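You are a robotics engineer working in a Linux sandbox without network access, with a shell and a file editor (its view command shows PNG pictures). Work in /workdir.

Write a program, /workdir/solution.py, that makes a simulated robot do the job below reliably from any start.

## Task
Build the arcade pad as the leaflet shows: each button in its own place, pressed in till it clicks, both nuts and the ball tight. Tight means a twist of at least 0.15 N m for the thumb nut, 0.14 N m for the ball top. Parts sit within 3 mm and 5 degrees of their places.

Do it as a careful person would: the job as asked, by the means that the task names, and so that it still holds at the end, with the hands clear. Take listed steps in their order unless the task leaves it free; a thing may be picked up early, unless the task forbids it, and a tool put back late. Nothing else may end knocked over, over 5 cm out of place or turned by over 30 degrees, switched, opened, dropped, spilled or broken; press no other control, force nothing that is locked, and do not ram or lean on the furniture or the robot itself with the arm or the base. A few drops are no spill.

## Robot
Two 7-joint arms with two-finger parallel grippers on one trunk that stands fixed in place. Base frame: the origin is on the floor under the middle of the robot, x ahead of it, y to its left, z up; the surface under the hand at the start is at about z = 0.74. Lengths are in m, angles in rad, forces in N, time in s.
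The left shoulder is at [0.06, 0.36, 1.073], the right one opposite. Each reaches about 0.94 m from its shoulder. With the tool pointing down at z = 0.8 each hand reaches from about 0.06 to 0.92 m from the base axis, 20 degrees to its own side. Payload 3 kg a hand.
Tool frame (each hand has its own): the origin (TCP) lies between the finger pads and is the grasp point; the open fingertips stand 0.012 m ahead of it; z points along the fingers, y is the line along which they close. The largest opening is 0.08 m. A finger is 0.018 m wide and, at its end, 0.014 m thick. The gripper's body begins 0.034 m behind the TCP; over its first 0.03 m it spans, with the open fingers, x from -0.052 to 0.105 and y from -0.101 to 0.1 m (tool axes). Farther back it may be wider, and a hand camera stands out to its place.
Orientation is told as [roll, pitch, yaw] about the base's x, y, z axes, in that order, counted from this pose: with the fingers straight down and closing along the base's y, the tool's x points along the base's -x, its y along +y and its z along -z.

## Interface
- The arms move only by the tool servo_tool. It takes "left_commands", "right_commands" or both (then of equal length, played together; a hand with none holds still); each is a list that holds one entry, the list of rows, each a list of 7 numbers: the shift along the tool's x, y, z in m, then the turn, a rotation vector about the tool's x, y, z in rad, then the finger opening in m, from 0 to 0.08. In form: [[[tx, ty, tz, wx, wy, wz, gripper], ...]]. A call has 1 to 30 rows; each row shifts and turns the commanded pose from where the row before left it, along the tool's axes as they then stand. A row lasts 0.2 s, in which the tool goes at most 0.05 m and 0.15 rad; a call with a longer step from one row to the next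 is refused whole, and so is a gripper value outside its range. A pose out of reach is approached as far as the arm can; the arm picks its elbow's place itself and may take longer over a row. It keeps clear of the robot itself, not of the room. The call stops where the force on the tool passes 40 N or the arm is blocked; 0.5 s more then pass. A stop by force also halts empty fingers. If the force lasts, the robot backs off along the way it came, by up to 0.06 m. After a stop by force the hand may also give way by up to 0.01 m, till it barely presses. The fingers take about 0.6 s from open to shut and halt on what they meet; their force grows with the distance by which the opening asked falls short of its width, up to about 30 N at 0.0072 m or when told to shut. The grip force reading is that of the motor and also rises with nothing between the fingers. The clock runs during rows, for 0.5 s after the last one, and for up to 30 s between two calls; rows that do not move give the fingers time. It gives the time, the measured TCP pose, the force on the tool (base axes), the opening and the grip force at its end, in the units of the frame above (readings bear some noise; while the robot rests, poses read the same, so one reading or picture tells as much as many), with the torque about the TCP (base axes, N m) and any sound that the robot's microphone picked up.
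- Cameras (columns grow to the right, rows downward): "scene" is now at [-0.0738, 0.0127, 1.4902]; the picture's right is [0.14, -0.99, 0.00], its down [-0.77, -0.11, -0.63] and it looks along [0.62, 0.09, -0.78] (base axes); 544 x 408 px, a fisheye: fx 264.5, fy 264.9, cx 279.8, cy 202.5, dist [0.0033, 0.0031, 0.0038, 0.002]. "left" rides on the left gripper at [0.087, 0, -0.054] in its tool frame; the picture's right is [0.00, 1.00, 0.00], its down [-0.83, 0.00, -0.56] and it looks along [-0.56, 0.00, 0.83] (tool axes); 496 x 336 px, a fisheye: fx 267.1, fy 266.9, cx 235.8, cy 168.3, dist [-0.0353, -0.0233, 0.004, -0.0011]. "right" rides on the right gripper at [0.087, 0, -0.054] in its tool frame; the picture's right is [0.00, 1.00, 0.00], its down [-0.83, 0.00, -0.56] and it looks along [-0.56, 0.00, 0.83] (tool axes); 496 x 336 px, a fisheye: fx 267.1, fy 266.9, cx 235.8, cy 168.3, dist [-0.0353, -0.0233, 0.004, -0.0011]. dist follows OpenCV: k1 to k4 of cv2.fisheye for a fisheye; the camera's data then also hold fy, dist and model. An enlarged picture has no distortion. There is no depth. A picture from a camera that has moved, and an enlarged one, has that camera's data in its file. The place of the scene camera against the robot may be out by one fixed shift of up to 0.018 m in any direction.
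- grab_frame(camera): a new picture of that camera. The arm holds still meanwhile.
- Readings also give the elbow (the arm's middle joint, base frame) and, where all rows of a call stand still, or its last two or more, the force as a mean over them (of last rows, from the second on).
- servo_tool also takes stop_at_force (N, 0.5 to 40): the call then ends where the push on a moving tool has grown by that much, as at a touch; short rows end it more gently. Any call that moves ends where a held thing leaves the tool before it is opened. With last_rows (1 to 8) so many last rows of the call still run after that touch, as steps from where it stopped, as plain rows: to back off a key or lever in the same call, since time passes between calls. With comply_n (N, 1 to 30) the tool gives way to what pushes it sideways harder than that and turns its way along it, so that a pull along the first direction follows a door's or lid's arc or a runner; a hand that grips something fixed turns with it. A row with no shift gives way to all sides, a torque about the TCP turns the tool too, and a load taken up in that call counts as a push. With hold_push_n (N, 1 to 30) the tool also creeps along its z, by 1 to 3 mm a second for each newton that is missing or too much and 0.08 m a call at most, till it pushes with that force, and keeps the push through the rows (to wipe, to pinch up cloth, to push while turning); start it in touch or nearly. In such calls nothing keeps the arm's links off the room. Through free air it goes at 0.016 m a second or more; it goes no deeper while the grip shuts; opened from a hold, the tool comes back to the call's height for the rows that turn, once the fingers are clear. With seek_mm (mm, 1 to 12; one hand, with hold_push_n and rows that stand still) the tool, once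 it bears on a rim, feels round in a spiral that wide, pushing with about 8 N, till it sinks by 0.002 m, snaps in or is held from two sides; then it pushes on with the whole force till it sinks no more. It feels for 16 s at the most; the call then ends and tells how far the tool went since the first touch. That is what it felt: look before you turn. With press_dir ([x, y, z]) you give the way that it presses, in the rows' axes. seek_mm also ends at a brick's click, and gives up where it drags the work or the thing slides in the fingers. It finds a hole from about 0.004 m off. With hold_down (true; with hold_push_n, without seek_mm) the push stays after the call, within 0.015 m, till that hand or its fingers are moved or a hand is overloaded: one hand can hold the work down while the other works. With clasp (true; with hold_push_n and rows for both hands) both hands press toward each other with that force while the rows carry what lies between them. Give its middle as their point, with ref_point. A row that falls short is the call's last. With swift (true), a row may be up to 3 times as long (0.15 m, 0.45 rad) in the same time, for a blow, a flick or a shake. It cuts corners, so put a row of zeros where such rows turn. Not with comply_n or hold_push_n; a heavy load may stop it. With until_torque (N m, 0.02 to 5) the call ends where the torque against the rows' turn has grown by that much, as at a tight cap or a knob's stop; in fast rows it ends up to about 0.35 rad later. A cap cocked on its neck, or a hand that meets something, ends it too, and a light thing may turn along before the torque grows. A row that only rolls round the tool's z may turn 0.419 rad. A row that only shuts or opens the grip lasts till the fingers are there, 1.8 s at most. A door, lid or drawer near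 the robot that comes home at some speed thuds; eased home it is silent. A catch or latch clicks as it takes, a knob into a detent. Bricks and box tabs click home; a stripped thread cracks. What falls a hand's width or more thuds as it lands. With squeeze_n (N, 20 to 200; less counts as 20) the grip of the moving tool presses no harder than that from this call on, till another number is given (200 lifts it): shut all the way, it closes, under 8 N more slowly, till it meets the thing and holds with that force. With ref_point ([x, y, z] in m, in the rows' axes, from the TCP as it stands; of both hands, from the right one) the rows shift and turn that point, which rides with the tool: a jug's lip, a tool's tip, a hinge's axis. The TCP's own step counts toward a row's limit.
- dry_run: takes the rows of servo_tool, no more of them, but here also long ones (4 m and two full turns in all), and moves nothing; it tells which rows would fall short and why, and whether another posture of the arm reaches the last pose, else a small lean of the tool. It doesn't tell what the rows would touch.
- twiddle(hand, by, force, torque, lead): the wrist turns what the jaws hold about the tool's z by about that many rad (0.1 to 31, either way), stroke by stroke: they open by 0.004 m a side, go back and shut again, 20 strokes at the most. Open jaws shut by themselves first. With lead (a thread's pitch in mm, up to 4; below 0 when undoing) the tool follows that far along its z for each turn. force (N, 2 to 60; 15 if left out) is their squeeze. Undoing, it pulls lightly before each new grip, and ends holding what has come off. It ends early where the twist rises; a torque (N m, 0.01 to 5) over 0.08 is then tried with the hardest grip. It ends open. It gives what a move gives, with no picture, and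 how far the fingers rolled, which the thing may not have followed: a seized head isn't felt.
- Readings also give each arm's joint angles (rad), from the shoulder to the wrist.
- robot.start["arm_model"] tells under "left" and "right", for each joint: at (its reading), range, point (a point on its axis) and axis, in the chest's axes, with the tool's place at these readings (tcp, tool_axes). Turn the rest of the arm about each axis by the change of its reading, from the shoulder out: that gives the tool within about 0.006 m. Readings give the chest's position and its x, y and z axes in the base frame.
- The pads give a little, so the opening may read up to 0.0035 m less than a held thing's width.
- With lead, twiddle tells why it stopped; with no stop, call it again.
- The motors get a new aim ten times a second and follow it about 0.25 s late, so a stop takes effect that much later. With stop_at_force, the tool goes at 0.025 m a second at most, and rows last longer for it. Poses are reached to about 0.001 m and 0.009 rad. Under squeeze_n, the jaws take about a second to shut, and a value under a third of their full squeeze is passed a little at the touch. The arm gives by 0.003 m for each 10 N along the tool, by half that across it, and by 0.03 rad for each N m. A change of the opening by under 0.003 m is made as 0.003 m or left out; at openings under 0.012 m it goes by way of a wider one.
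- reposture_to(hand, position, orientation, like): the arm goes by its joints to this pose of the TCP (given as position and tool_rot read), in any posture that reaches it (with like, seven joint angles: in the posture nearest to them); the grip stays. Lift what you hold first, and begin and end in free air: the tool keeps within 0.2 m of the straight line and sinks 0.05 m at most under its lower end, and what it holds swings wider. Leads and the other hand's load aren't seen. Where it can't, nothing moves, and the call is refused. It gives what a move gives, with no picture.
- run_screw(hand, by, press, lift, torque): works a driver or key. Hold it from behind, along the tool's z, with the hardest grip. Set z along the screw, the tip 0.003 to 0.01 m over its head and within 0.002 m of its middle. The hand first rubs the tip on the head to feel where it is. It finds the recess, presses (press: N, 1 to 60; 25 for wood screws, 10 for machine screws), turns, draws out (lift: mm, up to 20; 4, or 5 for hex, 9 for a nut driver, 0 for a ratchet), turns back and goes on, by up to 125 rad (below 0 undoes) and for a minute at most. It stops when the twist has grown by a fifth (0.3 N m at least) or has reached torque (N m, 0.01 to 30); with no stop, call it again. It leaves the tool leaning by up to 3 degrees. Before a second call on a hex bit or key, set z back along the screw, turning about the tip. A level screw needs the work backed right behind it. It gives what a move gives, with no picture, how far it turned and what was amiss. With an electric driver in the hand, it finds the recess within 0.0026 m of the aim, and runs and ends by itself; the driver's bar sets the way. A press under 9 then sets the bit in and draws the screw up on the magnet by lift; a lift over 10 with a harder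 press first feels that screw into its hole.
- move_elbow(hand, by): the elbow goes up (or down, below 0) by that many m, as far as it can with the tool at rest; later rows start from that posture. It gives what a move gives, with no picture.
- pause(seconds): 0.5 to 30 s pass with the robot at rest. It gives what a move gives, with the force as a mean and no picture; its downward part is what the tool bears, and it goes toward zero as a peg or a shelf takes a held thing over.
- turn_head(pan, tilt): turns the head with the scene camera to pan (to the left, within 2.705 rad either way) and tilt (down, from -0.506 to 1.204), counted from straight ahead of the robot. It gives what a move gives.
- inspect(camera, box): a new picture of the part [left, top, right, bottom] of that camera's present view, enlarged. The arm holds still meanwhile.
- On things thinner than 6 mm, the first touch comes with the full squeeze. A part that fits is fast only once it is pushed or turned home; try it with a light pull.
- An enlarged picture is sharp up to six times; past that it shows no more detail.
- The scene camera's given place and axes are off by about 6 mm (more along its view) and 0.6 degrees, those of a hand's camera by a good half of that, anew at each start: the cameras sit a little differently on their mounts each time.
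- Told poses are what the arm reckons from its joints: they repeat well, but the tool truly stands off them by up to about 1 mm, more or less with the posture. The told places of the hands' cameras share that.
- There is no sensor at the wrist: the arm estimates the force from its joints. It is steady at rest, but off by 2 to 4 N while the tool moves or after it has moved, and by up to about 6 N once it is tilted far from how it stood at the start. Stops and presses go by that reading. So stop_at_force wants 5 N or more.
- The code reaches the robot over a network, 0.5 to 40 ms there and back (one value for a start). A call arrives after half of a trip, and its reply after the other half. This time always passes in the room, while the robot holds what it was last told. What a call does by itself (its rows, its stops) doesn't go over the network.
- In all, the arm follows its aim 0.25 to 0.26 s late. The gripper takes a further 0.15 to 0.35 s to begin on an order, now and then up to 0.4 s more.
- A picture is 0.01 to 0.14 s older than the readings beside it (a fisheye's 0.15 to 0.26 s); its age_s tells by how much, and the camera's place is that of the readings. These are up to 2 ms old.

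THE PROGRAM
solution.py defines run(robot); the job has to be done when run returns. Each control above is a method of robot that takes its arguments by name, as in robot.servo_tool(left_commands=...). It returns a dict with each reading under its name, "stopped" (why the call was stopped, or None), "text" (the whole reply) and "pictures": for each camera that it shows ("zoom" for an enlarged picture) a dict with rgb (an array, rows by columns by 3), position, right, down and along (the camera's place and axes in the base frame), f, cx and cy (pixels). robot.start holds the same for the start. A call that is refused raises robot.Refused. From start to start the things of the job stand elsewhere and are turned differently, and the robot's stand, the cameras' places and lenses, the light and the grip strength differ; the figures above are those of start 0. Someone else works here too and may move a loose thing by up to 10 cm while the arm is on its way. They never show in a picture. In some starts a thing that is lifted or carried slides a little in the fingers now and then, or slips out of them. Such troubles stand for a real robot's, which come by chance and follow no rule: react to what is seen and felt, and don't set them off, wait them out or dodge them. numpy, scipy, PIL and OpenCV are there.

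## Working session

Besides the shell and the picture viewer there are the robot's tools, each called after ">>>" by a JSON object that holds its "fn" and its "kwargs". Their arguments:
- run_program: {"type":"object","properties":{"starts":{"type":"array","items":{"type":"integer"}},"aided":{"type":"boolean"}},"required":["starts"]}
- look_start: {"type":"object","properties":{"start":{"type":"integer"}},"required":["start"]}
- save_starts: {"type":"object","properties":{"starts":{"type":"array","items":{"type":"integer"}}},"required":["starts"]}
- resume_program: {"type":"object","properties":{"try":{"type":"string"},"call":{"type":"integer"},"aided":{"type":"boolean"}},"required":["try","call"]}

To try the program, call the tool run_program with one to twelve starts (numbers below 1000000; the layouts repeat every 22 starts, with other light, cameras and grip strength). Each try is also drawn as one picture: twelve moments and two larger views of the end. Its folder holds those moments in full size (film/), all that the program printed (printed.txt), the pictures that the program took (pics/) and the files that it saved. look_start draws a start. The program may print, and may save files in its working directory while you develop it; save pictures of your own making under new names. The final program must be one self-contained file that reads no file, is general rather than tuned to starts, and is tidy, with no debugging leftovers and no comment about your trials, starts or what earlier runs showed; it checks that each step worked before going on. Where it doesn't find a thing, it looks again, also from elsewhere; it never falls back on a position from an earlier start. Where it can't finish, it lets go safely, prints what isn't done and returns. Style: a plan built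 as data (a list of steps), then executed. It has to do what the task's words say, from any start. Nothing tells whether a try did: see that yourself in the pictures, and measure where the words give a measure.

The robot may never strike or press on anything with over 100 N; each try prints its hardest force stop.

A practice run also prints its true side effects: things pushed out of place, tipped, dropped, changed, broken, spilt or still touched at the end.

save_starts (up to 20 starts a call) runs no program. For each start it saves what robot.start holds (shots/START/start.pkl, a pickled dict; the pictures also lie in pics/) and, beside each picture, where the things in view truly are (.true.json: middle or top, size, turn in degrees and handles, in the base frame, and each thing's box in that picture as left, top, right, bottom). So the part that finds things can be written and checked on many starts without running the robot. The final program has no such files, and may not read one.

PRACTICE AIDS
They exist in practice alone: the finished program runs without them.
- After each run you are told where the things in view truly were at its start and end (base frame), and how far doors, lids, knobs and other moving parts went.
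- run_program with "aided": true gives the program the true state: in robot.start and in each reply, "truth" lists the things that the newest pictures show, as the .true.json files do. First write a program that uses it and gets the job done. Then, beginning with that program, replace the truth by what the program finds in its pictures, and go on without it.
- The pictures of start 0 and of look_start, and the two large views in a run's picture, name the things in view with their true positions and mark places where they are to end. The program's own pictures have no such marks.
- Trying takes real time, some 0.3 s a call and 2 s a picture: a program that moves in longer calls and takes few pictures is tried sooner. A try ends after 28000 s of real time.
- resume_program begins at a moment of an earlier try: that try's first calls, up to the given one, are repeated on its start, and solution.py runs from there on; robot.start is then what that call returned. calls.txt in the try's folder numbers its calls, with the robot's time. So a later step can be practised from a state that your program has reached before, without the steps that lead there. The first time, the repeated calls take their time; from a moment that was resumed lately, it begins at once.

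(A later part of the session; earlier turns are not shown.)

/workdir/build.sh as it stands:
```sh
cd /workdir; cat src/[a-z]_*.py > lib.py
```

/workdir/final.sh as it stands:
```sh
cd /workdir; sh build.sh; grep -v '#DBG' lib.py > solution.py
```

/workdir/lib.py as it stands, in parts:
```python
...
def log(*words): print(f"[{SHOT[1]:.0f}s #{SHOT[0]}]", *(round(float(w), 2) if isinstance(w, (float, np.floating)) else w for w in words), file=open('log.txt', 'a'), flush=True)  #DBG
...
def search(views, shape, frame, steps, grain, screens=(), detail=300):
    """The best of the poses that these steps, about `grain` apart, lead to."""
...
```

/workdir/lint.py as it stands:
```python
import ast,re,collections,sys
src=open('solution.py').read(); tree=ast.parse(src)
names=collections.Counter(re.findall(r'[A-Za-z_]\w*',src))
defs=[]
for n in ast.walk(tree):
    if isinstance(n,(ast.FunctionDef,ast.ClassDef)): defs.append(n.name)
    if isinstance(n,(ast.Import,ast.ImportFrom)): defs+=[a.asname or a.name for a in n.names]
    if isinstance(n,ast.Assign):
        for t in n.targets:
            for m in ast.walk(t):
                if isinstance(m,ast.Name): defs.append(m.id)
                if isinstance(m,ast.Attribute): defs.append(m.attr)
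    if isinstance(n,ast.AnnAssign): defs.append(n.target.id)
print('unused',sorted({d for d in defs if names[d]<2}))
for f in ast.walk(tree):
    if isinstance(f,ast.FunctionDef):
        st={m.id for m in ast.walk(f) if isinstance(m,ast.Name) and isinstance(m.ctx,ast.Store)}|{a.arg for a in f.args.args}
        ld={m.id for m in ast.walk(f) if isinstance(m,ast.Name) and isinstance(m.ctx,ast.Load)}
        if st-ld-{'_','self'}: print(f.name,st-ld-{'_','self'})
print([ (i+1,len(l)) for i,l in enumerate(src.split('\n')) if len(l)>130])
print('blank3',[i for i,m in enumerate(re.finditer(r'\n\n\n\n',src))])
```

>>> {"fn": "resume_program", "kwargs": {"try": "046_start59", "call": 401}}

```text
start 59: the program ran to its end; ended at 1184 s after 3 calls; force stops 0; side effects: none; picture: runs/047_start59/film.png
truly, at the start (base frame, m): lever unit middle [0.534, 0.117, 0.774], turned 131.0 degrees; lever plate middle [0.689, 0.343, 0.756], turned -82.0 degrees; shaft sleeve middle [0.575, 0.395, 0.759], turned 9.0 degrees; dust washer middle [0.699, 0.512, 0.761], turned -97.0 degrees; thumb nut middle [0.572, 0.48, 0.748], turned 8.0 degrees; thumb nut middle [0.532, 0.286, 0.748], turned -145.0 degrees; ball top middle [0.628, 0.593, 0.756], turned -23.0 degrees; large red pushbutton middle [0.566, -0.262, 0.755], turned -172.0 degrees; large red pushbutton middle [0.778, -0.087, 0.755], turned 117.0 degrees; large yellow pushbutton middle [0.863, -0.025, 0.755], turned 100.0 degrees; large yellow pushbutton middle [0.807, -0.244, 0.755], turned 9.0 degrees; large green pushbutton middle [0.542, -0.159, 0.755], turned 57.0 degrees; large green pushbutton middle [0.546, -0.047, 0.755], turned -33.0 degrees; large blue pushbutton middle [0.873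, -0.205, 0.755], turned 27.0 degrees; large blue pushbutton middle [0.685, -0.217, 0.755], turned -27.0 degrees; small white pushbutton middle [0.611, -0.172, 0.755], turned -25.0 degrees
truly, at the end (base frame, m): lever unit middle [0.676, 0.213, 0.806], turned -179.0 degrees; lever plate middle [0.676, 0.213, 0.794], turned -90.0 degrees; shaft sleeve middle [0.575, 0.395, 0.759], turned 9.0 degrees; dust washer middle [0.699, 0.512, 0.761], turned -97.0 degrees; thumb nut middle [0.722, 0.214, 0.805], turned -58.0 degrees; thumb nut middle [0.628, 0.213, 0.805], turned -163.0 degrees; ball top middle [0.628, 0.593, 0.756], turned -23.0 degrees; large red pushbutton middle [0.642, 0.113, 0.787], turned -146.0 degrees; large red pushbutton middle [0.684, 0.114, 0.787], turned 55.0 degrees; large yellow pushbutton middle [0.894, 0.069, 0.755], turned 106.0 degrees; large yellow pushbutton middle [0.655, 0.073, 0.787], turned 80.0 degrees; large green pushbutton middle [0.542, -0.159, 0.755], turned 57.0 degrees; large green pushbutton middle [0.546, -0.047, 0.755], turned -33.0 degrees; large blue pushbutton middle [0.873, -0.205, 0.755], turned 27.0 degrees; large blue pushbutton middle [0.685, -0.217, 0.755], turned -27.0 degrees; small white pushbutton middle [0.745, 0.075, 0.787], turned -3.0 degrees
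0.4669476884497923 0.4669479353669921 [0.401, 1.422, 0.201, 0.124, -0.197, 1.609, 0.056] [ 0.78 -0.04  0.92] 0.010603753694948037
[0.398, 0.801, 0.04, 0.709, -0.033, 1.634, 0.003] [ 0.75 -0.06  1.13] 
[-0.03, -0.379, -0.363, 2.496, -0.154, 1.014, -0.281] [ 0.45 -0.53  1.05]
```

```bash
cd /workdir; sh final.sh; python3 lint.py | tail -2; cp solution.py final_v44.py; sh build.sh; cp lib.py solution.py; cp -r src src_v44
```

```text
[]
blank3 []
```

>>> {"fn": "run_program", "kwargs": {"starts": [66,67,68,69,70,71,72,73,74,75,76,77]}}

```text
start 66: the program ran to its end; ended at 1480 s after 688 calls; force stops 0; side effects: none; picture: runs/048_start66/film.png
truly, at the start (base frame, m): lever unit middle [0.514, 0.237, 0.774], turned 23.0 degrees; lever plate middle [0.755, 0.295, 0.756], turned -103.0 degrees; shaft sleeve middle [0.868, 0.389, 0.759], turned 29.0 degrees; dust washer middle [0.725, 0.401, 0.761], turned -90.0 degrees; thumb nut middle [0.699, 0.471, 0.748], turned -132.0 degrees; thumb nut middle [0.598, 0.359, 0.748], turned -83.0 degrees; ball top middle [0.628, 0.546, 0.756], turned 116.0 degrees; large red pushbutton middle [0.871, -0.225, 0.755], turned 130.0 degrees; large red pushbutton middle [0.658, -0.353, 0.755], turned -135.0 degrees; large yellow pushbutton middle [0.521, -0.068, 0.755], turned -70.0 degrees; large yellow pushbutton middle [0.583, -0.28, 0.755], turned 149.0 degrees; large green pushbutton middle [0.487, -0.386, 0.755], turned 113.0 degrees; large green pushbutton middle [0.671, -0.191, 0.755], turned -60.0 degrees; large blue pushbutton middle [0.826, 0.037, 0.755], turned 29.0 degrees; large blue pushbutton middle [0.492, 0.079, 0.755], turned 17.0 degrees; small white pushbutton middle [0.605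, -0.148, 0.755], turned 54.0 degrees
truly, at the end (base frame, m): lever unit middle [0.664, 0.164, 0.806], turned 1.0 degrees; lever plate middle [0.664, 0.164, 0.794], turned -89.0 degrees; shaft sleeve middle [0.868, 0.389, 0.759], turned 29.0 degrees; dust washer middle [0.725, 0.401, 0.761], turned -90.0 degrees; thumb nut middle [0.71, 0.165, 0.805], turned 149.0 degrees; thumb nut middle [0.616, 0.164, 0.805], turned -100.0 degrees; ball top middle [0.628, 0.546, 0.756], turned 116.0 degrees; large red pushbutton middle [0.672, 0.065, 0.787], turned 141.0 degrees; large red pushbutton middle [0.63, 0.064, 0.787], turned -99.0 degrees; large yellow pushbutton middle [0.684, 0.025, 0.787], turned -103.0 degrees; large yellow pushbutton middle [0.642, 0.024, 0.787], turned -142.0 degrees; large green pushbutton middle [0.642, -0.016, 0.787], turned -171.0 degrees; large green pushbutton middle [0.684, -0.015, 0.787], turned -168.0 degrees; large blue pushbutton middle [0.826, 0.037, 0.755], turned 29.0 degrees; large blue pushbutton middle [0.637, -0.056, 0.787], turned 74.0 degrees; small white pushbutton middle [0.732, -0.015, 0.787], turned 58.0 degrees
Setback with the large green button: the large green button stands proud of its place.
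Setback with the large green button: the large green button stands proud of its place.
Setback with the large green button: the large green button stands proud of its place.
Setback with the large green button: the large green button stands proud of its place.
Setback with the large green button: the large green button stands proud of its place.
Setback with the large green button: the large green button stands proud of its place.
Setback with the large green button: the large green button stands proud of its place.
Setback with the large blue button: the large blue button stands proud of its place.
Setback with the large blue button: the large blue button stands proud of its place.
Setback with the large blue button: the large blue button stands proud of its place.
Setback with the large blue button: the large blue button stands proud of its place.
Setback with the large blue button: the large blue button stands proud of its place.
Setback with the large blue button: the large blue button stands proud of its place.
Setback with the large blue button: the large blue button stands proud of its place.
Setback with the large blue button: the large blue button stands proud of its place.
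Stopped: the large blue button stands proud of its place. Not done: large blue button, large blue button, shaft sleeve, dust washer, ball top

start 67: the program ran to its end; ended at 1623 s after 610 calls; force stops 0; side effects: none; picture: runs/048_start67/film.png
truly, at the start (base frame, m): lever unit middle [0.52, 0.28, 0.774], turned 33.0 degrees; lever plate middle [0.732, 0.275, 0.756], turned -77.0 degrees; shaft sleeve middle [0.531, 0.43, 0.759], turned 10.0 degrees; dust washer middle [0.721, 0.373, 0.761], turned -89.0 degrees; thumb nut middle [0.488, 0.109, 0.748], turned -141.0 degrees; thumb nut middle [0.805, 0.161, 0.748], turned 77.0 degrees; ball top middle [0.549, 0.375, 0.756], turned -8.0 degrees; large red pushbutton middle [0.632, -0.211, 0.755], turned 129.0 degrees; large red pushbutton middle [0.511, -0.322, 0.755], turned 52.0 degrees; large yellow pushbutton middle [0.871, -0.175, 0.755], turned -136.0 degrees; large yellow pushbutton middle [0.677, -0.282, 0.755], turned -140.0 degrees; large green pushbutton middle [0.765, -0.424, 0.755], turned 127.0 degrees; large green pushbutton middle [0.934, -0.259, 0.755], turned 88.0 degrees; large blue pushbutton middle [0.809, 0.005, 0.755], turned -12.0 degrees; large blue pushbutton middle [0.532, -0.244, 0.755], turned -22.0 degrees; small white pushbutton middle [0.681, -0.369, 0.755], turned -139.0 degrees
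truly, at the end (base frame, m): lever unit middle [0.662, 0.114, 0.806], turned 2.0 degrees; lever plate middle [0.663, 0.114, 0.794], turned -90.0 degrees; shaft sleeve middle [0.662, 0.114, 0.811], turned 24.0 degrees; dust washer middle [0.662, 0.114, 0.798], turned -113.0 degrees; thumb nut middle [0.709, 0.115, 0.805], turned -143.0 degrees; thumb nut middle [0.615, 0.114, 0.805], turned -155.0 degrees; ball top middle [0.662, 0.114, 0.848], turned -26.0 degrees; large red pushbutton middle [0.671, 0.015, 0.787], turned 86.0 degrees; large red pushbutton middle [0.629, 0.014, 0.787], turned 81.0 degrees; large yellow pushbutton middle [0.683, -0.025, 0.787], turned 180.0 degrees; large yellow pushbutton middle [0.641, -0.026, 0.787], turned -58.0 degrees; large green pushbutton middle [0.642, -0.066, 0.787], turned -140.0 degrees; large green pushbutton middle [0.684, -0.065, 0.787], turned 22.0 degrees; large blue pushbutton middle [0.678, -0.105, 0.787], turned -177.0 degrees; large blue pushbutton middle [0.636, -0.106, 0.787], turned 50.0 degrees; small white pushbutton middle [0.731, -0.025, 0.787], turned -113.0 degrees
The arcade pad is built.

start 68: the program ran to its end; ended at 1562 s after 609 calls; force stops 0; side effects: none; picture: runs/048_start68/film.png
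truly, at the start (base frame, m): lever unit middle [0.555, 0.155, 0.774], turned 18.0 degrees; lever plate middle [0.774, 0.254, 0.756], turned -112.0 degrees; shaft sleeve middle [0.549, 0.298, 0.759], turned 1.0 degrees; dust washer middle [0.725, 0.361, 0.761], turned -91.0 degrees; thumb nut middle [0.84, 0.457, 0.748], turned 46.0 degrees; thumb nut middle [0.577, 0.499, 0.748], turned -47.0 degrees; ball top middle [0.628, 0.439, 0.756], turned 40.0 degrees; large red pushbutton middle [0.527, 0.033, 0.755], turned -67.0 degrees; large red pushbutton middle [0.81, -0.337, 0.755], turned -172.0 degrees; large yellow pushbutton middle [0.664, -0.266, 0.755], turned 104.0 degrees; large yellow pushbutton middle [0.75, -0.221, 0.755], turned -76.0 degrees; large green pushbutton middle [0.639, -0.415, 0.755], turned -33.0 degrees; large green pushbutton middle [0.928, -0.173, 0.755], turned -154.0 degrees; large blue pushbutton middle [0.85, -0.151, 0.755], turned 15.0 degrees; large blue pushbutton middle [0.562, -0.067, 0.755], turned 93.0 degrees; small white pushbutton middle [0.55, -0.158, 0.755], turned 174.0 degrees
truly, at the end (base frame, m): lever unit middle [0.713, 0.115, 0.806], turned 2.0 degrees; lever plate middle [0.714, 0.115, 0.794], turned -90.0 degrees; shaft sleeve middle [0.713, 0.115, 0.811], turned -13.0 degrees; dust washer middle [0.713, 0.114, 0.798], turned -111.0 degrees; thumb nut middle [0.666, 0.115, 0.805], turned 19.0 degrees; thumb nut middle [0.76, 0.115, 0.805], turned -78.0 degrees; ball top middle [0.713, 0.115, 0.848], turned 49.0 degrees; large red pushbutton middle [0.68, 0.015, 0.787], turned -61.0 degrees; large red pushbutton middle [0.722, 0.015, 0.787], turned -150.0 degrees; large yellow pushbutton middle [0.692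, -0.025, 0.787], turned -177.0 degrees; large yellow pushbutton middle [0.734, -0.025, 0.787], turned 180.0 degrees; large green pushbutton middle [0.692, -0.065, 0.787], turned 57.0 degrees; large green pushbutton middle [0.734, -0.065, 0.787], turned 67.0 degrees; large blue pushbutton middle [0.729, -0.105, 0.787], turned 51.0 degrees; large blue pushbutton middle [0.687, -0.105, 0.787], turned 162.0 degrees; small white pushbutton middle [0.782, -0.065, 0.787], turned -125.0 degrees
The arcade pad is built.

start 69: the program ran to its end; ended at 1762 s after 685 calls; force stops 0; side effects: none; picture: runs/048_start69/film.png
truly, at the start (base frame, m): lever unit middle [0.551, 0.148, 0.774], turned 179.0 degrees; lever plate middle [0.679, 0.336, 0.756], turned -81.0 degrees; shaft sleeve middle [0.839, 0.278, 0.759], turned -14.0 degrees; dust washer middle [0.814, 0.479, 0.761], turned -69.0 degrees; thumb nut middle [0.567, 0.423, 0.748], turned -113.0 degrees; thumb nut middle [0.601, 0.535, 0.748], turned -142.0 degrees; ball top middle [0.642, 0.425, 0.756], turned 91.0 degrees; large red pushbutton middle [0.785, -0.346, 0.755], turned -40.0 degrees; large red pushbutton middle [0.706, -0.213, 0.755], turned 80.0 degrees; large yellow pushbutton middle [0.935, -0.258, 0.755], turned -180.0 degrees; large yellow pushbutton middle [0.806, -0.189, 0.755], turned -26.0 degrees; large green pushbutton middle [0.648, -0.194, 0.755], turned -119.0 degrees; large green pushbutton middle [0.547, -0.206, 0.755], turned 102.0 degrees; large blue pushbutton middle [0.621, -0.283, 0.755], turned 83.0 degrees; large blue pushbutton middle [0.554, 0.064, 0.755], turned 55.0 degrees; small white pushbutton middle [0.519, -0.044, 0.755], turned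 98.0 degrees
truly, at the end (base frame, m): lever unit middle [0.714, 0.216, 0.806], turned -179.0 degrees; lever plate middle [0.714, 0.216, 0.794], turned -89.0 degrees; shaft sleeve middle [0.714, 0.216, 0.811], turned -34.0 degrees; dust washer middle [0.714, 0.215, 0.798], turned -90.0 degrees; thumb nut middle [0.761, 0.216, 0.805], turned -148.0 degrees; thumb nut middle [0.667, 0.215, 0.805], turned -176.0 degrees; ball top middle [0.714, 0.216, 0.848], turned 78.0 degrees; large red pushbutton middle [0.723, 0.115, 0.787], turned -20.0 degrees; large red pushbutton middle [0.681, 0.115, 0.787], turned 97.0 degrees; large yellow pushbutton middle [0.735, 0.076, 0.787], turned 75.0 degrees; large yellow pushbutton middle [0.693, 0.075, 0.787], turned 43.0 degrees; large green pushbutton middle [0.693, 0.035, 0.787], turned -57.0 degrees; large green pushbutton middle [0.735, 0.036, 0.787], turned 111.0 degrees; large blue pushbutton middle [0.687, -0.005, 0.787], turned 149.0 degrees; large blue pushbutton middle [0.729, -0.004, 0.787], turned 87.0 degrees; small white pushbutton middle [0.783, 0.076, 0.787], turned 124.0 degrees
Setback with the small white button: the small white button has been moved.
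The arcade pad is built.

start 70: the program ran to its end; ended at 1849 s after 647 calls; force stops 0; side effects: none; picture: runs/048_start70/film.png
truly, at the start (base frame, m): lever unit middle [0.543, 0.254, 0.774], turned -6.0 degrees; lever plate middle [0.774, 0.405, 0.756], turned -100.0 degrees; shaft sleeve middle [0.779, 0.502, 0.759], turned 106.0 degrees; dust washer middle [0.692, 0.563, 0.761], turned -87.0 degrees; thumb nut middle [0.556, 0.102, 0.748], turned -93.0 degrees; thumb nut middle [0.872, 0.481, 0.748], turned -102.0 degrees; ball top middle [0.866, 0.274, 0.756], turned 4.0 degrees; large red pushbutton middle [0.676, -0.043, 0.755], turned -12.0 degrees; large red pushbutton middle [0.583, 0.002, 0.755], turned 110.0 degrees; large yellow pushbutton middle [0.492, 0.103, 0.755], turned -48.0 degrees; large yellow pushbutton middle [0.715, -0.134, 0.755], turned 174.0 degrees; large green pushbutton middle [0.631, -0.146, 0.755], turned -164.0 degrees; large green pushbutton middle [0.829, -0.174, 0.755], turned -51.0 degrees; large blue pushbutton middle [0.605, -0.224, 0.755], turned -10.0 degrees; large blue pushbutton middle [0.869, 0.097, 0.755], turned 126.0 degrees; small white pushbutton middle [0.604, -0.071, 0.755], turned -11.0 degrees
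truly, at the end (base frame, m): lever unit middle [0.712, 0.263, 0.806], turned 2.0 degrees; lever plate middle [0.712, 0.263, 0.794], turned -90.0 degrees; shaft sleeve middle [0.711, 0.263, 0.811], turned 87.0 degrees; dust washer middle [0.711, 0.263, 0.798], turned -113.0 degrees; thumb nut middle [0.759, 0.264, 0.805], turned -113.0 degrees; thumb nut middle [0.665, 0.263, 0.805], turned -129.0 degrees; ball top middle [0.712, 0.263, 0.848], turned -177.0 degrees; large red pushbutton middle [0.721, 0.163, 0.787], turned 65.0 degrees; large red pushbutton middle [0.679, 0.163, 0.787], turned 52.0 degrees; large yellow pushbutton middle [0.691, 0.123, 0.787], turned -110.0 degrees; large yellow pushbutton middle [0.733, 0.123, 0.787], turned -159.0 degrees; large green pushbutton middle [0.691, 0.083, 0.787], turned -101.0 degrees; large green pushbutton middle [0.733, 0.083, 0.787], turned -12.0 degrees; large blue pushbutton middle [0.686, 0.043, 0.787], turned 55.0 degrees; large blue pushbutton middle [0.728, 0.043, 0.787], turned 179.0 degrees; small white pushbutton middle [0.781, 0.124, 0.787], turned 34.0 degrees
The arcade pad is built.

start 71: the program ran to its end; ended at 1734 s after 695 calls; force stops 0; side effects: none; picture: runs/048_start71/film.png
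truly, at the start (base frame, m): lever unit middle [0.542, 0.285, 0.774], turned -20.0 degrees; lever plate middle [0.711, 0.257, 0.756], turned -68.0 degrees; shaft sleeve middle [0.56, 0.383, 0.759], turned 138.0 degrees; dust washer middle [0.686, 0.368, 0.761], turned -90.0 degrees; thumb nut middle [0.502, 0.386, 0.748], turned 176.0 degrees; thumb nut middle [0.766, 0.475, 0.748], turned -126.0 degrees; ball top middle [0.891, 0.328, 0.756], turned 151.0 degrees; large red pushbutton middle [0.842, -0.013, 0.755], turned -22.0 degrees; large red pushbutton middle [0.733, -0.313, 0.755], turned -102.0 degrees; large yellow pushbutton middle [0.512, -0.069, 0.755], turned -113.0 degrees; large yellow pushbutton middle [0.71, -0.223, 0.755], turned -36.0 degrees; large green pushbutton middle [0.844, -0.341, 0.755], turned 141.0 degrees; large green pushbutton middle [0.484, 0.047, 0.755], turned -50.0 degrees; large blue pushbutton middle [0.565, -0.341, 0.755], turned 171.0 degrees; large blue pushbutton middle [0.53, -0.194, 0.755], turned -53.0 degrees; small white pushbutton middle [0.65, -0.363, 0.755], turned 85.0 degrees
truly, at the end (base frame, m): lever unit middle [0.663, 0.115, 0.806], turned 2.0 degrees; lever plate middle [0.664, 0.114, 0.794], turned -89.0 degrees; shaft sleeve middle [0.664, 0.115, 0.811], turned 115.0 degrees; dust washer middle [0.663, 0.115, 0.798], turned -113.0 degrees; thumb nut middle [0.71, 0.115, 0.805], turned 142.0 degrees; thumb nut middle [0.616, 0.114, 0.805], turned -167.0 degrees; ball top middle [0.663, 0.115, 0.848], turned 120.0 degrees; large red pushbutton middle [0.672, 0.015, 0.787], turned -71.0 degrees; large red pushbutton middle [0.63, 0.014, 0.787], turned -73.0 degrees; large yellow pushbutton middle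 [0.642, -0.025, 0.787], turned -27.0 degrees; large yellow pushbutton middle [0.684, -0.025, 0.787], turned -139.0 degrees; large green pushbutton middle [0.685, -0.065, 0.787], turned 91.0 degrees; large green pushbutton middle [0.643, -0.065, 0.787], turned -122.0 degrees; large blue pushbutton middle [0.637, -0.106, 0.787], turned -124.0 degrees; large blue pushbutton middle [0.679, -0.105, 0.787], turned -36.0 degrees; small white pushbutton middle [0.732, -0.025, 0.787], turned 111.0 degrees
Setback with the large green button: the large green button does not go in.
The arcade pad is built.

start 72: the program ran to its end; ended at 1564 s after 600 calls; force stops 0; side effects: none; picture: runs/048_start72/film.png
truly, at the start (base frame, m): lever unit middle [0.804, 0.249, 0.774], turned 123.0 degrees; lever plate middle [0.682, 0.252, 0.756], turned -70.0 degrees; shaft sleeve middle [0.547, 0.31, 0.759], turned 87.0 degrees; dust washer middle [0.655, 0.382, 0.761], turned -93.0 degrees; thumb nut middle [0.544, 0.254, 0.748], turned 32.0 degrees; thumb nut middle [0.479, 0.321, 0.748], turned -177.0 degrees; ball top middle [0.828, 0.345, 0.756], turned 40.0 degrees; large red pushbutton middle [0.513, -0.119, 0.755], turned -13.0 degrees; large red pushbutton middle [0.534, -0.175, 0.755], turned -175.0 degrees; large yellow pushbutton middle [0.527, -0.011, 0.755], turned 56.0 degrees; large yellow pushbutton middle [0.511, -0.33, 0.755], turned -78.0 degrees; large green pushbutton middle [0.624, -0.277, 0.755], turned 154.0 degrees; large green pushbutton middle [0.679, -0.2, 0.755], turned 146.0 degrees; large blue pushbutton middle [0.874, -0.346, 0.755], turned 157.0 degrees; large blue pushbutton middle [0.78, -0.337, 0.755], turned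 104.0 degrees; small white pushbutton middle [0.541, -0.449, 0.755], turned 136.0 degrees
truly, at the end (base frame, m): lever unit middle [0.663, 0.116, 0.806], turned 92.0 degrees; lever plate middle [0.664, 0.116, 0.794], turned -89.0 degrees; shaft sleeve middle [0.663, 0.116, 0.811], turned 85.0 degrees; dust washer middle [0.663, 0.116, 0.798], turned -118.0 degrees; thumb nut middle [0.616, 0.115, 0.805], turned 63.0 degrees; thumb nut middle [0.71, 0.116, 0.805], turned -180.0 degrees; ball top middle [0.663, 0.116, 0.848], turned 22.0 degrees; large red pushbutton middle [0.672, 0.016, 0.787], turned -10.0 degrees; large red pushbutton middle [0.63, 0.016, 0.787], turned 137.0 degrees; large yellow pushbutton middle [0.684, -0.024, 0.787], turned 18.0 degrees; large yellow pushbutton middle [0.642, -0.024, 0.787], turned 10.0 degrees; large green pushbutton middle [0.642, -0.064, 0.787], turned -125.0 degrees; large green pushbutton middle [0.684, -0.064, 0.787], turned 97.0 degrees; large blue pushbutton middle [0.679, -0.104, 0.787], turned -171.0 degrees; large blue pushbutton middle [0.637, -0.104, 0.787], turned 171.0 degrees; small white pushbutton middle [0.732, -0.024, 0.787], turned 172.0 degrees
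The arcade pad is built.

start 73: the program ran to its end; ended at 1573 s after 615 calls; force stops 0; side effects: none; picture: runs/048_start73/film.png
truly, at the start (base frame, m): lever unit middle [0.534, 0.37, 0.774], turned -41.0 degrees; lever plate middle [0.617, 0.212, 0.756], turned -86.0 degrees; shaft sleeve middle [0.497, 0.039, 0.759], turned 99.0 degrees; dust washer middle [0.733, 0.354, 0.761], turned -100.0 degrees; thumb nut middle [0.671, 0.482, 0.748], turned -108.0 degrees; thumb nut middle [0.602, 0.357, 0.748], turned 150.0 degrees; ball top middle [0.72, 0.175, 0.756], turned -70.0 degrees; large red pushbutton middle [0.816, -0.287, 0.755], turned -39.0 degrees; large red pushbutton middle [0.522, -0.288, 0.755], turned -94.0 degrees; large yellow pushbutton middle [0.894, -0.187, 0.755], turned 19.0 degrees; large yellow pushbutton middle [0.66, -0.286, 0.755], turned 51.0 degrees; large green pushbutton middle [0.758, -0.254, 0.755], turned 88.0 degrees; large green pushbutton middle [0.748, -0.413, 0.755], turned -159.0 degrees; large blue pushbutton middle [0.584, -0.286, 0.755], turned -175.0 degrees; large blue pushbutton middle [0.671, -0.382, 0.755], turned -116.0 degrees; small white pushbutton middle [0.513, -0.222, 0.755], turned 123.0 degrees
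truly, at the end (base frame, m): lever unit middle [0.662, 0.064, 0.806], turned -88.0 degrees; lever plate middle [0.662, 0.065, 0.794], turned -89.0 degrees; shaft sleeve middle [0.662, 0.064, 0.811], turned 81.0 degrees; dust washer middle [0.662, 0.064, 0.798], turned -125.0 degrees; thumb nut middle [0.709, 0.065, 0.805], turned -135.0 degrees; thumb nut middle [0.615, 0.064, 0.805], turned 115.0 degrees; ball top middle [0.662, 0.064, 0.848], turned -4.0 degrees; large red pushbutton middle [0.671, -0.036, 0.787], turned -13.0 degrees; large red pushbutton middle [0.629, -0.036, 0.787], turned -72.0 degrees; large yellow pushbutton middle [0.684, -0.075, 0.787], turned -54.0 degrees; large yellow pushbutton middle [0.642, -0.076, 0.787], turned 82.0 degrees; large green pushbutton middle [0.684, -0.115, 0.787], turned 77.0 degrees; large green pushbutton middle [0.642, -0.116, 0.787], turned -79.0 degrees; large blue pushbutton middle [0.679, -0.155, 0.787], turned -169.0 degrees; large blue pushbutton middle [0.637, -0.156, 0.787], turned -36.0 degrees; small white pushbutton middle [0.732, -0.115, 0.787], turned 143.0 degrees
The arcade pad is built.

start 74: the program ran to its end; ended at 1730 s after 641 calls; force stops 0; side effects: none; picture: runs/048_start74/film.png
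truly, at the start (base frame, m): lever unit middle [0.918, 0.476, 0.774], turned 79.0 degrees; lever plate middle [0.622, 0.348, 0.756], turned -101.0 degrees; shaft sleeve middle [0.72, 0.384, 0.759], turned 22.0 degrees; dust washer middle [0.626, 0.455, 0.761], turned -94.0 degrees; thumb nut middle [0.589, 0.526, 0.748], turned 27.0 degrees; thumb nut middle [0.502, 0.588, 0.748], turned -1.0 degrees; ball top middle [0.741, 0.337, 0.756], turned -166.0 degrees; large red pushbutton middle [0.555, -0.166, 0.755], turned 75.0 degrees; large red pushbutton middle [0.9, -0.141, 0.755], turned -93.0 degrees; large yellow pushbutton middle [0.494, -0.197, 0.755], turned 90.0 degrees; large yellow pushbutton middle [0.743, -0.302, 0.755], turned -35.0 degrees; large green pushbutton middle [0.495, 0.023, 0.755], turned -102.0 degrees; large green pushbutton middle [0.757, -0.185, 0.755], turned -179.0 degrees; large blue pushbutton middle [0.826, -0.226, 0.755], turned -168.0 degrees; large blue pushbutton middle [0.677, -0.096, 0.755], turned 67.0 degrees; small white pushbutton middle [0.734, -0.094, 0.755], turned -23.0 degrees
truly, at the end (base frame, m): lever unit middle [0.663, 0.215, 0.806], turned 92.0 degrees; lever plate middle [0.664, 0.216, 0.794], turned -90.0 degrees; shaft sleeve middle [0.663, 0.215, 0.811], turned 67.0 degrees; dust washer middle [0.664, 0.215, 0.798], turned -118.0 degrees; thumb nut middle [0.616, 0.215, 0.805], turned -59.0 degrees; thumb nut middle [0.71, 0.216, 0.805], turned -45.0 degrees; ball top middle [0.663, 0.215, 0.848], turned -86.0 degrees; large red pushbutton middle [0.63, 0.115, 0.787], turned 94.0 degrees; large red pushbutton middle [0.672, 0.115, 0.787], turned -143.0 degrees; large yellow pushbutton middle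 [0.642, 0.075, 0.787], turned 152.0 degrees; large yellow pushbutton middle [0.684, 0.075, 0.787], turned -78.0 degrees; large green pushbutton middle [0.685, 0.035, 0.787], turned -138.0 degrees; large green pushbutton middle [0.643, 0.035, 0.787], turned -112.0 degrees; large blue pushbutton middle [0.679, -0.005, 0.787], turned -133.0 degrees; large blue pushbutton middle [0.637, -0.005, 0.787], turned 60.0 degrees; small white pushbutton middle [0.733, 0.036, 0.787], turned 31.0 degrees
The arcade pad is built.

start 75: the program ran to its end; ended at 1528 s after 596 calls; force stops 0; side effects: none; picture: runs/048_start75/film.png
truly, at the start (base frame, m): lever unit middle [0.51, 0.309, 0.774], turned -22.0 degrees; lever plate middle [0.669, 0.358, 0.756], turned -101.0 degrees; shaft sleeve middle [0.484, 0.377, 0.759], turned 130.0 degrees; dust washer middle [0.691, 0.463, 0.761], turned -100.0 degrees; thumb nut middle [0.472, 0.516, 0.748], turned -109.0 degrees; thumb nut middle [0.69, 0.561, 0.748], turned 68.0 degrees; ball top middle [0.829, 0.396, 0.756], turned -33.0 degrees; large red pushbutton middle [0.668, -0.188, 0.755], turned -27.0 degrees; large red pushbutton middle [0.499, 0.111, 0.755], turned 129.0 degrees; large yellow pushbutton middle [0.804, -0.057, 0.755], turned -137.0 degrees; large yellow pushbutton middle [0.788, -0.19, 0.755], turned 134.0 degrees; large green pushbutton middle [0.514, 0.041, 0.755], turned -36.0 degrees; large green pushbutton middle [0.685, -0.36, 0.755], turned -93.0 degrees; large blue pushbutton middle [0.493, -0.116, 0.755], turned 121.0 degrees; large blue pushbutton middle [0.57, -0.212, 0.755], turned 123.0 degrees; small white pushbutton middle [0.553, -0.147, 0.755], turned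 110.0 degrees
truly, at the end (base frame, m): lever unit middle [0.662, 0.215, 0.806], turned 2.0 degrees; lever plate middle [0.663, 0.215, 0.794], turned -90.0 degrees; shaft sleeve middle [0.662, 0.215, 0.811], turned 119.0 degrees; dust washer middle [0.662, 0.216, 0.798], turned -122.0 degrees; thumb nut middle [0.616, 0.215, 0.805], turned -145.0 degrees; thumb nut middle [0.71, 0.216, 0.805], turned 25.0 degrees; ball top middle [0.662, 0.215, 0.848], turned -44.0 degrees; large red pushbutton middle [0.629, 0.115, 0.787], turned -4.0 degrees; large red pushbutton middle [0.671, 0.116, 0.787], turned 126.0 degrees; large yellow pushbutton middle [0.684, 0.076, 0.787], turned 175.0 degrees; large yellow pushbutton middle [0.642, 0.075, 0.787], turned -157.0 degrees; large green pushbutton middle [0.684, 0.036, 0.787], turned -74.0 degrees; large green pushbutton middle [0.642, 0.035, 0.787], turned -8.0 degrees; large blue pushbutton middle [0.679, -0.004, 0.787], turned 137.0 degrees; large blue pushbutton middle [0.637, -0.005, 0.787], turned -177.0 degrees; small white pushbutton middle [0.732, 0.076, 0.787], turned 130.0 degrees
The arcade pad is built.

start 76: the program ran to its end; ended at 1683 s after 660 calls; force stops 0; side effects: none; picture: runs/048_start76/film.png
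truly, at the start (base frame, m): lever unit middle [0.525, 0.417, 0.774], turned -60.0 degrees; lever plate middle [0.675, 0.381, 0.756], turned -93.0 degrees; shaft sleeve middle [0.823, 0.348, 0.759], turned 169.0 degrees; dust washer middle [0.692, 0.493, 0.761], turned -104.0 degrees; thumb nut middle [0.604, 0.636, 0.748], turned 97.0 degrees; thumb nut middle [0.553, 0.601, 0.748], turned 155.0 degrees; ball top middle [0.489, 0.673, 0.756], turned -55.0 degrees; large red pushbutton middle [0.529, -0.146, 0.755], turned 175.0 degrees; large red pushbutton middle [0.514, 0.28, 0.755], turned 82.0 degrees; large yellow pushbutton middle [0.745, -0.193, 0.755], turned 4.0 degrees; large yellow pushbutton middle [0.81, 0.14, 0.755], turned -98.0 degrees; large green pushbutton middle [0.737, -0.091, 0.755], turned -53.0 degrees; large green pushbutton middle [0.633, -0.095, 0.755], turned 75.0 degrees; large blue pushbutton middle [0.566, -0.297, 0.755], turned 36.0 degrees; large blue pushbutton middle [0.518, 0.08, 0.755], turned 24.0 degrees; small white pushbutton middle [0.804, -0.278, 0.755], turned -21.0 degrees
truly, at the end (base frame, m): lever unit middle [0.661, 0.264, 0.806], turned -88.0 degrees; lever plate middle [0.662, 0.264, 0.794], turned -89.0 degrees; shaft sleeve middle [0.661, 0.264, 0.811], turned 151.0 degrees; dust washer middle [0.661, 0.264, 0.798], turned -125.0 degrees; thumb nut middle [0.708, 0.265, 0.805], turned 55.0 degrees; thumb nut middle [0.614, 0.263, 0.805], turned 124.0 degrees; ball top middle [0.661, 0.264, 0.848], turned -99.0 degrees; large red pushbutton middle [0.629, 0.163, 0.787], turned 173.0 degrees; large red pushbutton middle [0.671, 0.164, 0.787], turned 75.0 degrees; large yellow pushbutton middle [0.641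, 0.124, 0.787], turned 74.0 degrees; large yellow pushbutton middle [0.683, 0.124, 0.787], turned -130.0 degrees; large green pushbutton middle [0.684, 0.084, 0.787], turned -146.0 degrees; large green pushbutton middle [0.642, 0.084, 0.787], turned 102.0 degrees; large blue pushbutton middle [0.636, 0.044, 0.787], turned 109.0 degrees; large blue pushbutton middle [0.678, 0.044, 0.787], turned 74.0 degrees; small white pushbutton middle [0.731, 0.125, 0.787], turned 12.0 degrees
Setback with the small white button: the small white button has been moved.
The arcade pad is built.

start 77: the program ran to its end; ended at 1465 s after 588 calls; force stops 0; side effects: none; picture: runs/048_start77/film.png
truly, at the start (base frame, m): lever unit middle [0.503, 0.158, 0.774], turned 149.0 degrees; lever plate middle [0.717, 0.344, 0.756], turned -106.0 degrees; shaft sleeve middle [0.558, 0.58, 0.759], turned 118.0 degrees; dust washer middle [0.732, 0.493, 0.761], turned -69.0 degrees; thumb nut middle [0.497, 0.398, 0.748], turned 160.0 degrees; thumb nut middle [0.559, 0.369, 0.748], turned -24.0 degrees; ball top middle [0.481, 0.475, 0.756], turned 11.0 degrees; large red pushbutton middle [0.856, -0.292, 0.755], turned 165.0 degrees; large red pushbutton middle [0.75, -0.11, 0.755], turned -10.0 degrees; large yellow pushbutton middle [0.489, -0.069, 0.755], turned 88.0 degrees; large yellow pushbutton middle [0.662, -0.149, 0.755], turned 111.0 degrees; large green pushbutton middle [0.514, -0.21, 0.755], turned 175.0 degrees; large green pushbutton middle [0.462, 0.005, 0.755], turned -176.0 degrees; large blue pushbutton middle [0.679, -0.232, 0.755], turned 147.0 degrees; large blue pushbutton middle [0.853, -0.188, 0.755], turned -174.0 degrees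; small white pushbutton middle [0.617, -0.342, 0.755], turned -5.0 degrees
truly, at the end (base frame, m): lever unit middle [0.663, 0.215, 0.806], turned -178.0 degrees; lever plate middle [0.664, 0.214, 0.794], turned -89.0 degrees; shaft sleeve middle [0.664, 0.215, 0.811], turned 85.0 degrees; dust washer middle [0.663, 0.214, 0.798], turned -94.0 degrees; thumb nut middle [0.71, 0.215, 0.805], turned 128.0 degrees; thumb nut middle [0.616, 0.214, 0.805], turned -10.0 degrees; ball top middle [0.663, 0.215, 0.848], turned -16.0 degrees; large red pushbutton middle [0.672, 0.115, 0.787], turned 179.0 degrees; large red pushbutton middle [0.63, 0.115, 0.787], turned -48.0 degrees; large yellow pushbutton middle [0.642, 0.075, 0.787], turned 132.0 degrees; large yellow pushbutton middle [0.684, 0.075, 0.787], turned 21.0 degrees; large green pushbutton middle [0.685, 0.035, 0.787], turned -176.0 degrees; large green pushbutton middle [0.643, 0.035, 0.787], turned -138.0 degrees; large blue pushbutton middle [0.637, -0.005, 0.787], turned -150.0 degrees; large blue pushbutton middle [0.679, -0.005, 0.787], turned -144.0 degrees; small white pushbutton middle [0.732, 0.075, 0.787], turned 36.0 degrees
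The arcade pad is built.
```

```bash
cd /workdir; L=runs/048_start66/log.txt; grep -E "sight|calibrated" $L | cut -c1-150; n=$(grep -n "TROUBLE" $L | head -1 | cut -d: -f1); sed -n "$((n-12)),$((n+14))p" $L | cut -c1-150; echo ...; tail -12 $L | cut -c1-150; echo; L=runs/048_start71/log.txt; n=$(grep -n "TROUBLE" $L | head -1 | cut -d: -f1); sed -n "$((n-24)),$((n+18))p" $L | cut -c1-150
```

```text
[15s #2]    sight 0.88 [667.97  69.11 788.37]
[18s #3]    sight 0.95 [666.11  69.2  787.95]
[21s #4]    sight 0.77 [669.99  68.75 789.29]
[24s #5]    sight 0.94 [666.49  67.39 787.9 ]
[30s #6]    sight 0.91 [664.2   71.37 788.31]
[30s #6] calibrated right [665.04  68.79 794.25] [-0.15  0.71 -6.59]
[61s #11]    sight 0.98 [662.93  74.11 791.93]
[64s #12]    sight 0.99 [664.07  74.3  792.83]
[67s #13]    sight 0.91 [662.52  74.09 791.4 ]
[71s #14]    sight 0.99 [660.76  71.53 792.45]
[77s #15]    sight 0.98 [668.89  70.87 792.47]
[77s #15] calibrated left [664.68  70.07 790.44] [-2.77 -0.37  2.43]
[1053s #127]    case [  0.47  -0.82   2.19  -3.69   3.1  -10.72] 0.8
[1053s #127]    off [-0.31  0.21 31.15  7.28  2.55  6.85]
[1055s #128]    load [ 0.02  0.05 -0.02] 0.93
[1055s #129]    case [-0.06  0.13  2.08 -2.04  1.49 -0.61] 0.72
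[1055s #129]    off [-0.01 -0.06 24.46 -2.79  3.45  7.72]
[1059s #129]    in (0, 0) 13.58 [ 0.1  0.7 -1.1] 
[1063s #130]    case [-0.19 -0.11  2.18 -2.25  2.39  0.25] 0.8
[1063s #131]    seated large green button [ 0.26 -0.64  2.52  0.92  0.99  0.  ] 0.97
[1070s #131]    !! right snap stopped in row 14 (right hand): the force on the tool changed by as much as was asked; the commanded pose now lies on th
[1071s #131]    press [ 0.33  0.09 -1.14] [ 1.3 -0.3 -1. ]
[1074s #132]    case [-0.97  0.25 -0.01 -1.25  0.61 -0.39] 0.56
[1074s #133]    seated large green button [ 1.03 -0.63  3.21  0.58  2.36 -0.  ] 0.98
[1074s #133] TROUBLE the large green button stands proud of its place
[1087s #134]    case [ 0.11  0.13  0.04  1.63  0.29 -0.71] 0.5
[1087s #135]    seated large green button [ 1.06 -0.7   3.5  -0.37  2.76 -0.  ] 0.96
[1087s #136]    case [ 0.01  0.03  0.17  2.09  0.47 -0.18] 0.5
[1087s #137]    seated large green button [ 1.07 -0.72  3.39 -0.48  2.55 -0.  ] 0.97
[1093s #138]    case [ 0.04 -0.01  0.16 -1.39  0.15  0.55] 0.58
[1093s #139]    seated large green button [ 1.09 -0.64  3.14  0.41  2.54  0.  ] 0.98
[1093s #139] TROUBLE the large green button stands proud of its place
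[1106s #140]    case [-0.04 -0.17  0.19  2.78  0.29 -1.19] 0.5
[1106s #141]    seated large green button [ 1.01 -0.71  3.35 -0.91  2.51  0.  ] 0.99
[1106s #142]    case [ 0.01  0.    0.21  3.   -0.12 -0.17] 0.5
[1106s #143]    seated large green button [ 1.01 -0.7   3.35 -1.04  2.66  0.  ] 0.96
[1112s #144]    case [ 0.02  0.09 -0.1  -1.06  0.15  1.43] 0.57
[1112s #145]    seated large green button [ 1.09 -0.71  3.3   0.51  2.64  0.  ] 0.99
[1112s #145] TROUBLE the large green button stands proud of its place
...
[1443s #230]    case [ 0.05 -0.01  0.32  3.96 -1.42 -0.32] 0.65
[1443s #231]    seated large blue button [ 1.03 -0.47  1.92  1.37  1.18 -0.  ] 0.76
[1450s #232]    case [ 0.03  0.05  0.24 -1.32  1.28  2.71] 0.7
[1450s #233]    seated large blue button [ 0.85 -1.51  2.92  3.84  2.52 -0.  ] 0.98
[1450s #233] TROUBLE the large blue button stands proud of its place
[1462s #234]    case [ 0.11  0.04  0.29  3.71 -1.33 -2.43] 0.65
[1462s #235]    seated large blue button [ 0.97 -0.49  1.95  1.8   0.96 -0.  ] 0.76
[1462s #236]    case [ 0.03  0.01  0.3   3.88 -1.5  -0.11] 0.63
[1462s #237]    seated large blue button [ 0.99 -0.44  1.9   1.26  0.93 -0.  ] 0.77
[1469s #238]    case [-0.32 -0.05  0.03 -1.49  0.87  2.2 ] 0.71
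[1469s #239]    seated large blue button [ 0.91 -1.59  2.92  3.3   2.52 -0.  ] 0.96
[1469s #239] TROUBLE the large blue button stands proud of its place

[1158s #142]    case [-0.19  0.1   1.13 -0.35 -0.56  0.62] 0.8
[1158s #142]    off [ 0.3  -0.37 23.24 -1.87 -2.04  0.75]
[1162s #142]    in (1.2, 0) 19.0 [2.7 3.1 2.3] 
[1164s #143]    load [ 0.02 -0.01 -0.04] 0.94
[1164s #144]    case [-0.    0.09  1.18 -0.32 -0.06 -0.2 ] 0.8
[1164s #144]    off [ 0.03  0.23 23.48 -1.74 -1.96 -7.95]
[1168s #144]    in (-1.2, 0) 18.72 [-1.1  0.3  2. ] 
[1169s #145]    load [ 0.01  0.   -0.01] 0.93
[1169s #146]    case [ 0.15  0.12  0.89 -0.59 -0.42  0.08] 0.81
[1169s #146]    off [ 0.2   0.23 23.93 -1.7  -2.18  0.41]
[1173s #146]    in (0, 1.2) 18.98 [ 0.   0.3 -0.3] 
[1175s #147]    load [ 0.    0.01 -0.02] 0.94
[1175s #148]    case [ 0.09 -0.25  0.99 -0.33 -0.44 -0.41] 0.77
[1175s #148]    off [-0.34  1.14 23.71 -0.92 -2.53  0.62]
[1179s #148]    in (0, -1.2) 19.32 [-2.3  2.8  1.6] 
[1180s #149]    load [-0.06 -0.01 -0.01] 0.93
[1180s #150]    case [ 0.02  0.04  0.96 -1.12 -0.37 -0.29] 0.76
[1180s #150]    off [ 1.19 -0.51 23.65  4.14 -0.11  0.98]
[1185s #150]    in (2.2, 0) 19.9 [0.4 1.4 2.1] 
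[1186s #151]    load [0.04 0.02 0.06] 0.71
[1186s #151]    slid? [ 0.79 -0.03 -0.04  1.57 39.36  0.02] 0.94
[1186s #152]    case [ 0.11  0.07  0.56 -0.59 -0.07  0.6 ] 0.78
[1186s #152]    off [  0.16  -0.46  23.77 -31.76  30.01   0.19]
[1190s #152]    in (-2.2, 0) 20.55 [-1.5  0.4  0.4] 
[1192s #152] TROUBLE the large green button does not go in
[1202s #153]    load [ 0.04  0.04 -0.06] 0.89
[1207s #153]    down [-0.21 -0.49  0.92 -2.61  2.07  2.15] 0.0
[1228s #156]    examined large green button [ 683.68 -212.47  739.64] [ 683.99 -211.88  740.44] 0.0 77.44 0.9
[1228s #156] large green button right effort 2.32 lean 0.0 from [ 0.68 -0.21] 
[1248s #157]    pick [-0.44 -0.35  0.17  0.   -0.    0.  ] 0.85
[1257s #157]    grip 31.8 [-0.25  0.52  0.28 -0.77  4.4   0.58]
[1266s #158]    load [ 0.45  0.86 -0.03] 0.94
[1266s #159]    case [ 0.19 -0.48  1.16  1.83  0.67  0.6 ] 0.91
[1266s #159]    off [-0.32  1.49 32.72 -5.51 -0.68 -4.47]
[1268s #160]    load [ 0.09  0.13 -0.08] 0.92
[1268s #161]    case [-0.08 -0.05  1.11  2.51 -0.03  1.11] 0.91
[1268s #161]    off [-0.03 -0.3  24.05 -1.84 -0.32  0.43]
[1272s #161]    in (0, 0) 12.99 [-0.8 -0.1  1.2] 
[1276s #162]    case [ 0.    0.43  0.81  0.82  1.03 -2.4 ] 0.91
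[1276s #163]    seated large green button [-0.3   0.29  2.29 -0.18 -0.29 -0.  ] 0.97
[1283s #163]    !! right snap stopped in row 14 (right hand): the force on the tool changed by as much as was asked; the commanded pose now lies on th
[1284s #163]    press [0.87 0.01 0.56] [2.3 0.8 3.1]
[1287s #164]    case [ 0.17 -0.26  0.98  0.8   0.7  -0.06] 0.9
```

```bash
cd /workdir; cat > t51.py <<'E'
import re,glob,numpy as np
for d in sorted(glob.glob('runs/04[5-9]_start*/log.txt')):
    L=open(d).read().split('\n'); z=[]; pr=[]; pre=[]; hand=''
    for i,l in enumerate(L):
        if ' press ' in l:
            pr.append(float(re.search(r'\[([^\]]*)\]',l.split('press')[1]).group(1).split()[2]))
            for m in L[i+1:i+4]:
                if 'seated' in m: z.append(float(re.search(r'\[([^\]]*)\]',m.split('seated')[1]).group(1).split()[2])); break
            for m in L[i-1:i-5:-1]:
                if 'seated' in m: pre.append(float(re.search(r'\[([^\]]*)\]',m.split('seated')[1]).group(1).split()[2])); break
    if z: print(d[5:16],'after',np.round([min(z),np.median(z),max(z)],1),'before',np.round([min(pre),np.median(pre),max(pre)],1),'press',np.round([min(pr),np.median(pr),max(pr)],1))
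E
python3 t51.py
```

```text
045_start41 after [0.3 0.6 1.2] before [1.6 2.2 2.9] press [0.5 1.2 2.9]
046_start54 after [0.3 0.7 1. ] before [1.5 2.1 2.5] press [-0.1  0.6  2.3]
046_start56 after [0.2 0.7 1. ] before [1.6 2.1 2.4] press [0.2 0.8 3.2]
046_start59 after [-0.   0.7  0.9] before [1.2 2.  2.4] press [-0.8  0.4  1. ]
046_start63 after [0.4 0.8 1. ] before [1.9 2.2 2.4] press [1.2 1.7 3.3]
048_start66 after [0.2 0.9 3.2] before [1.6 2.3 4.5] press [-1.1 -0.9  0.1]
048_start67 after [0.4 0.6 1. ] before [1.6 2.  2.6] press [0.7 1.2 3.8]
048_start68 after [0.2 0.7 0.9] before [1.4 2.  2.2] press [1.  1.2 2. ]
048_start69 after [0.2 0.7 0.8] before [1.5 2.1 2.4] press [0.8 1.2 2.6]
048_start70 after [0.2 0.6 0.8] before [1.3 2.  2.2] press [0.2 0.7 2.8]
048_start71 after [0.4 0.8 1.3] before [1.8 2.2 2.6] press [0.5 0.7 1.1]
048_start72 after [-0.1  0.6  0.8] before [1.3 2.  2.1] press [0.2 0.4 1.5]
048_start73 after [0.4 0.8 1. ] before [1.6 2.1 2.3] press [0.5 0.9 1.2]
048_start74 after [0.2 0.7 1.6] before [1.4 2.  2.3] press [0.4 0.7 1.6]
048_start75 after [0.1 0.7 0.8] before [1.3 1.9 2.3] press [0.9 1.2 1.7]
048_start76 after [0.4 0.9 1.1] before [1.6 2.3 2.6] press [0.6 1.6 2.2]
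048_start77 after [0.1 0.7 1.3] before [1.6 1.9 2.1] press [1.  1.3 2.7]
```

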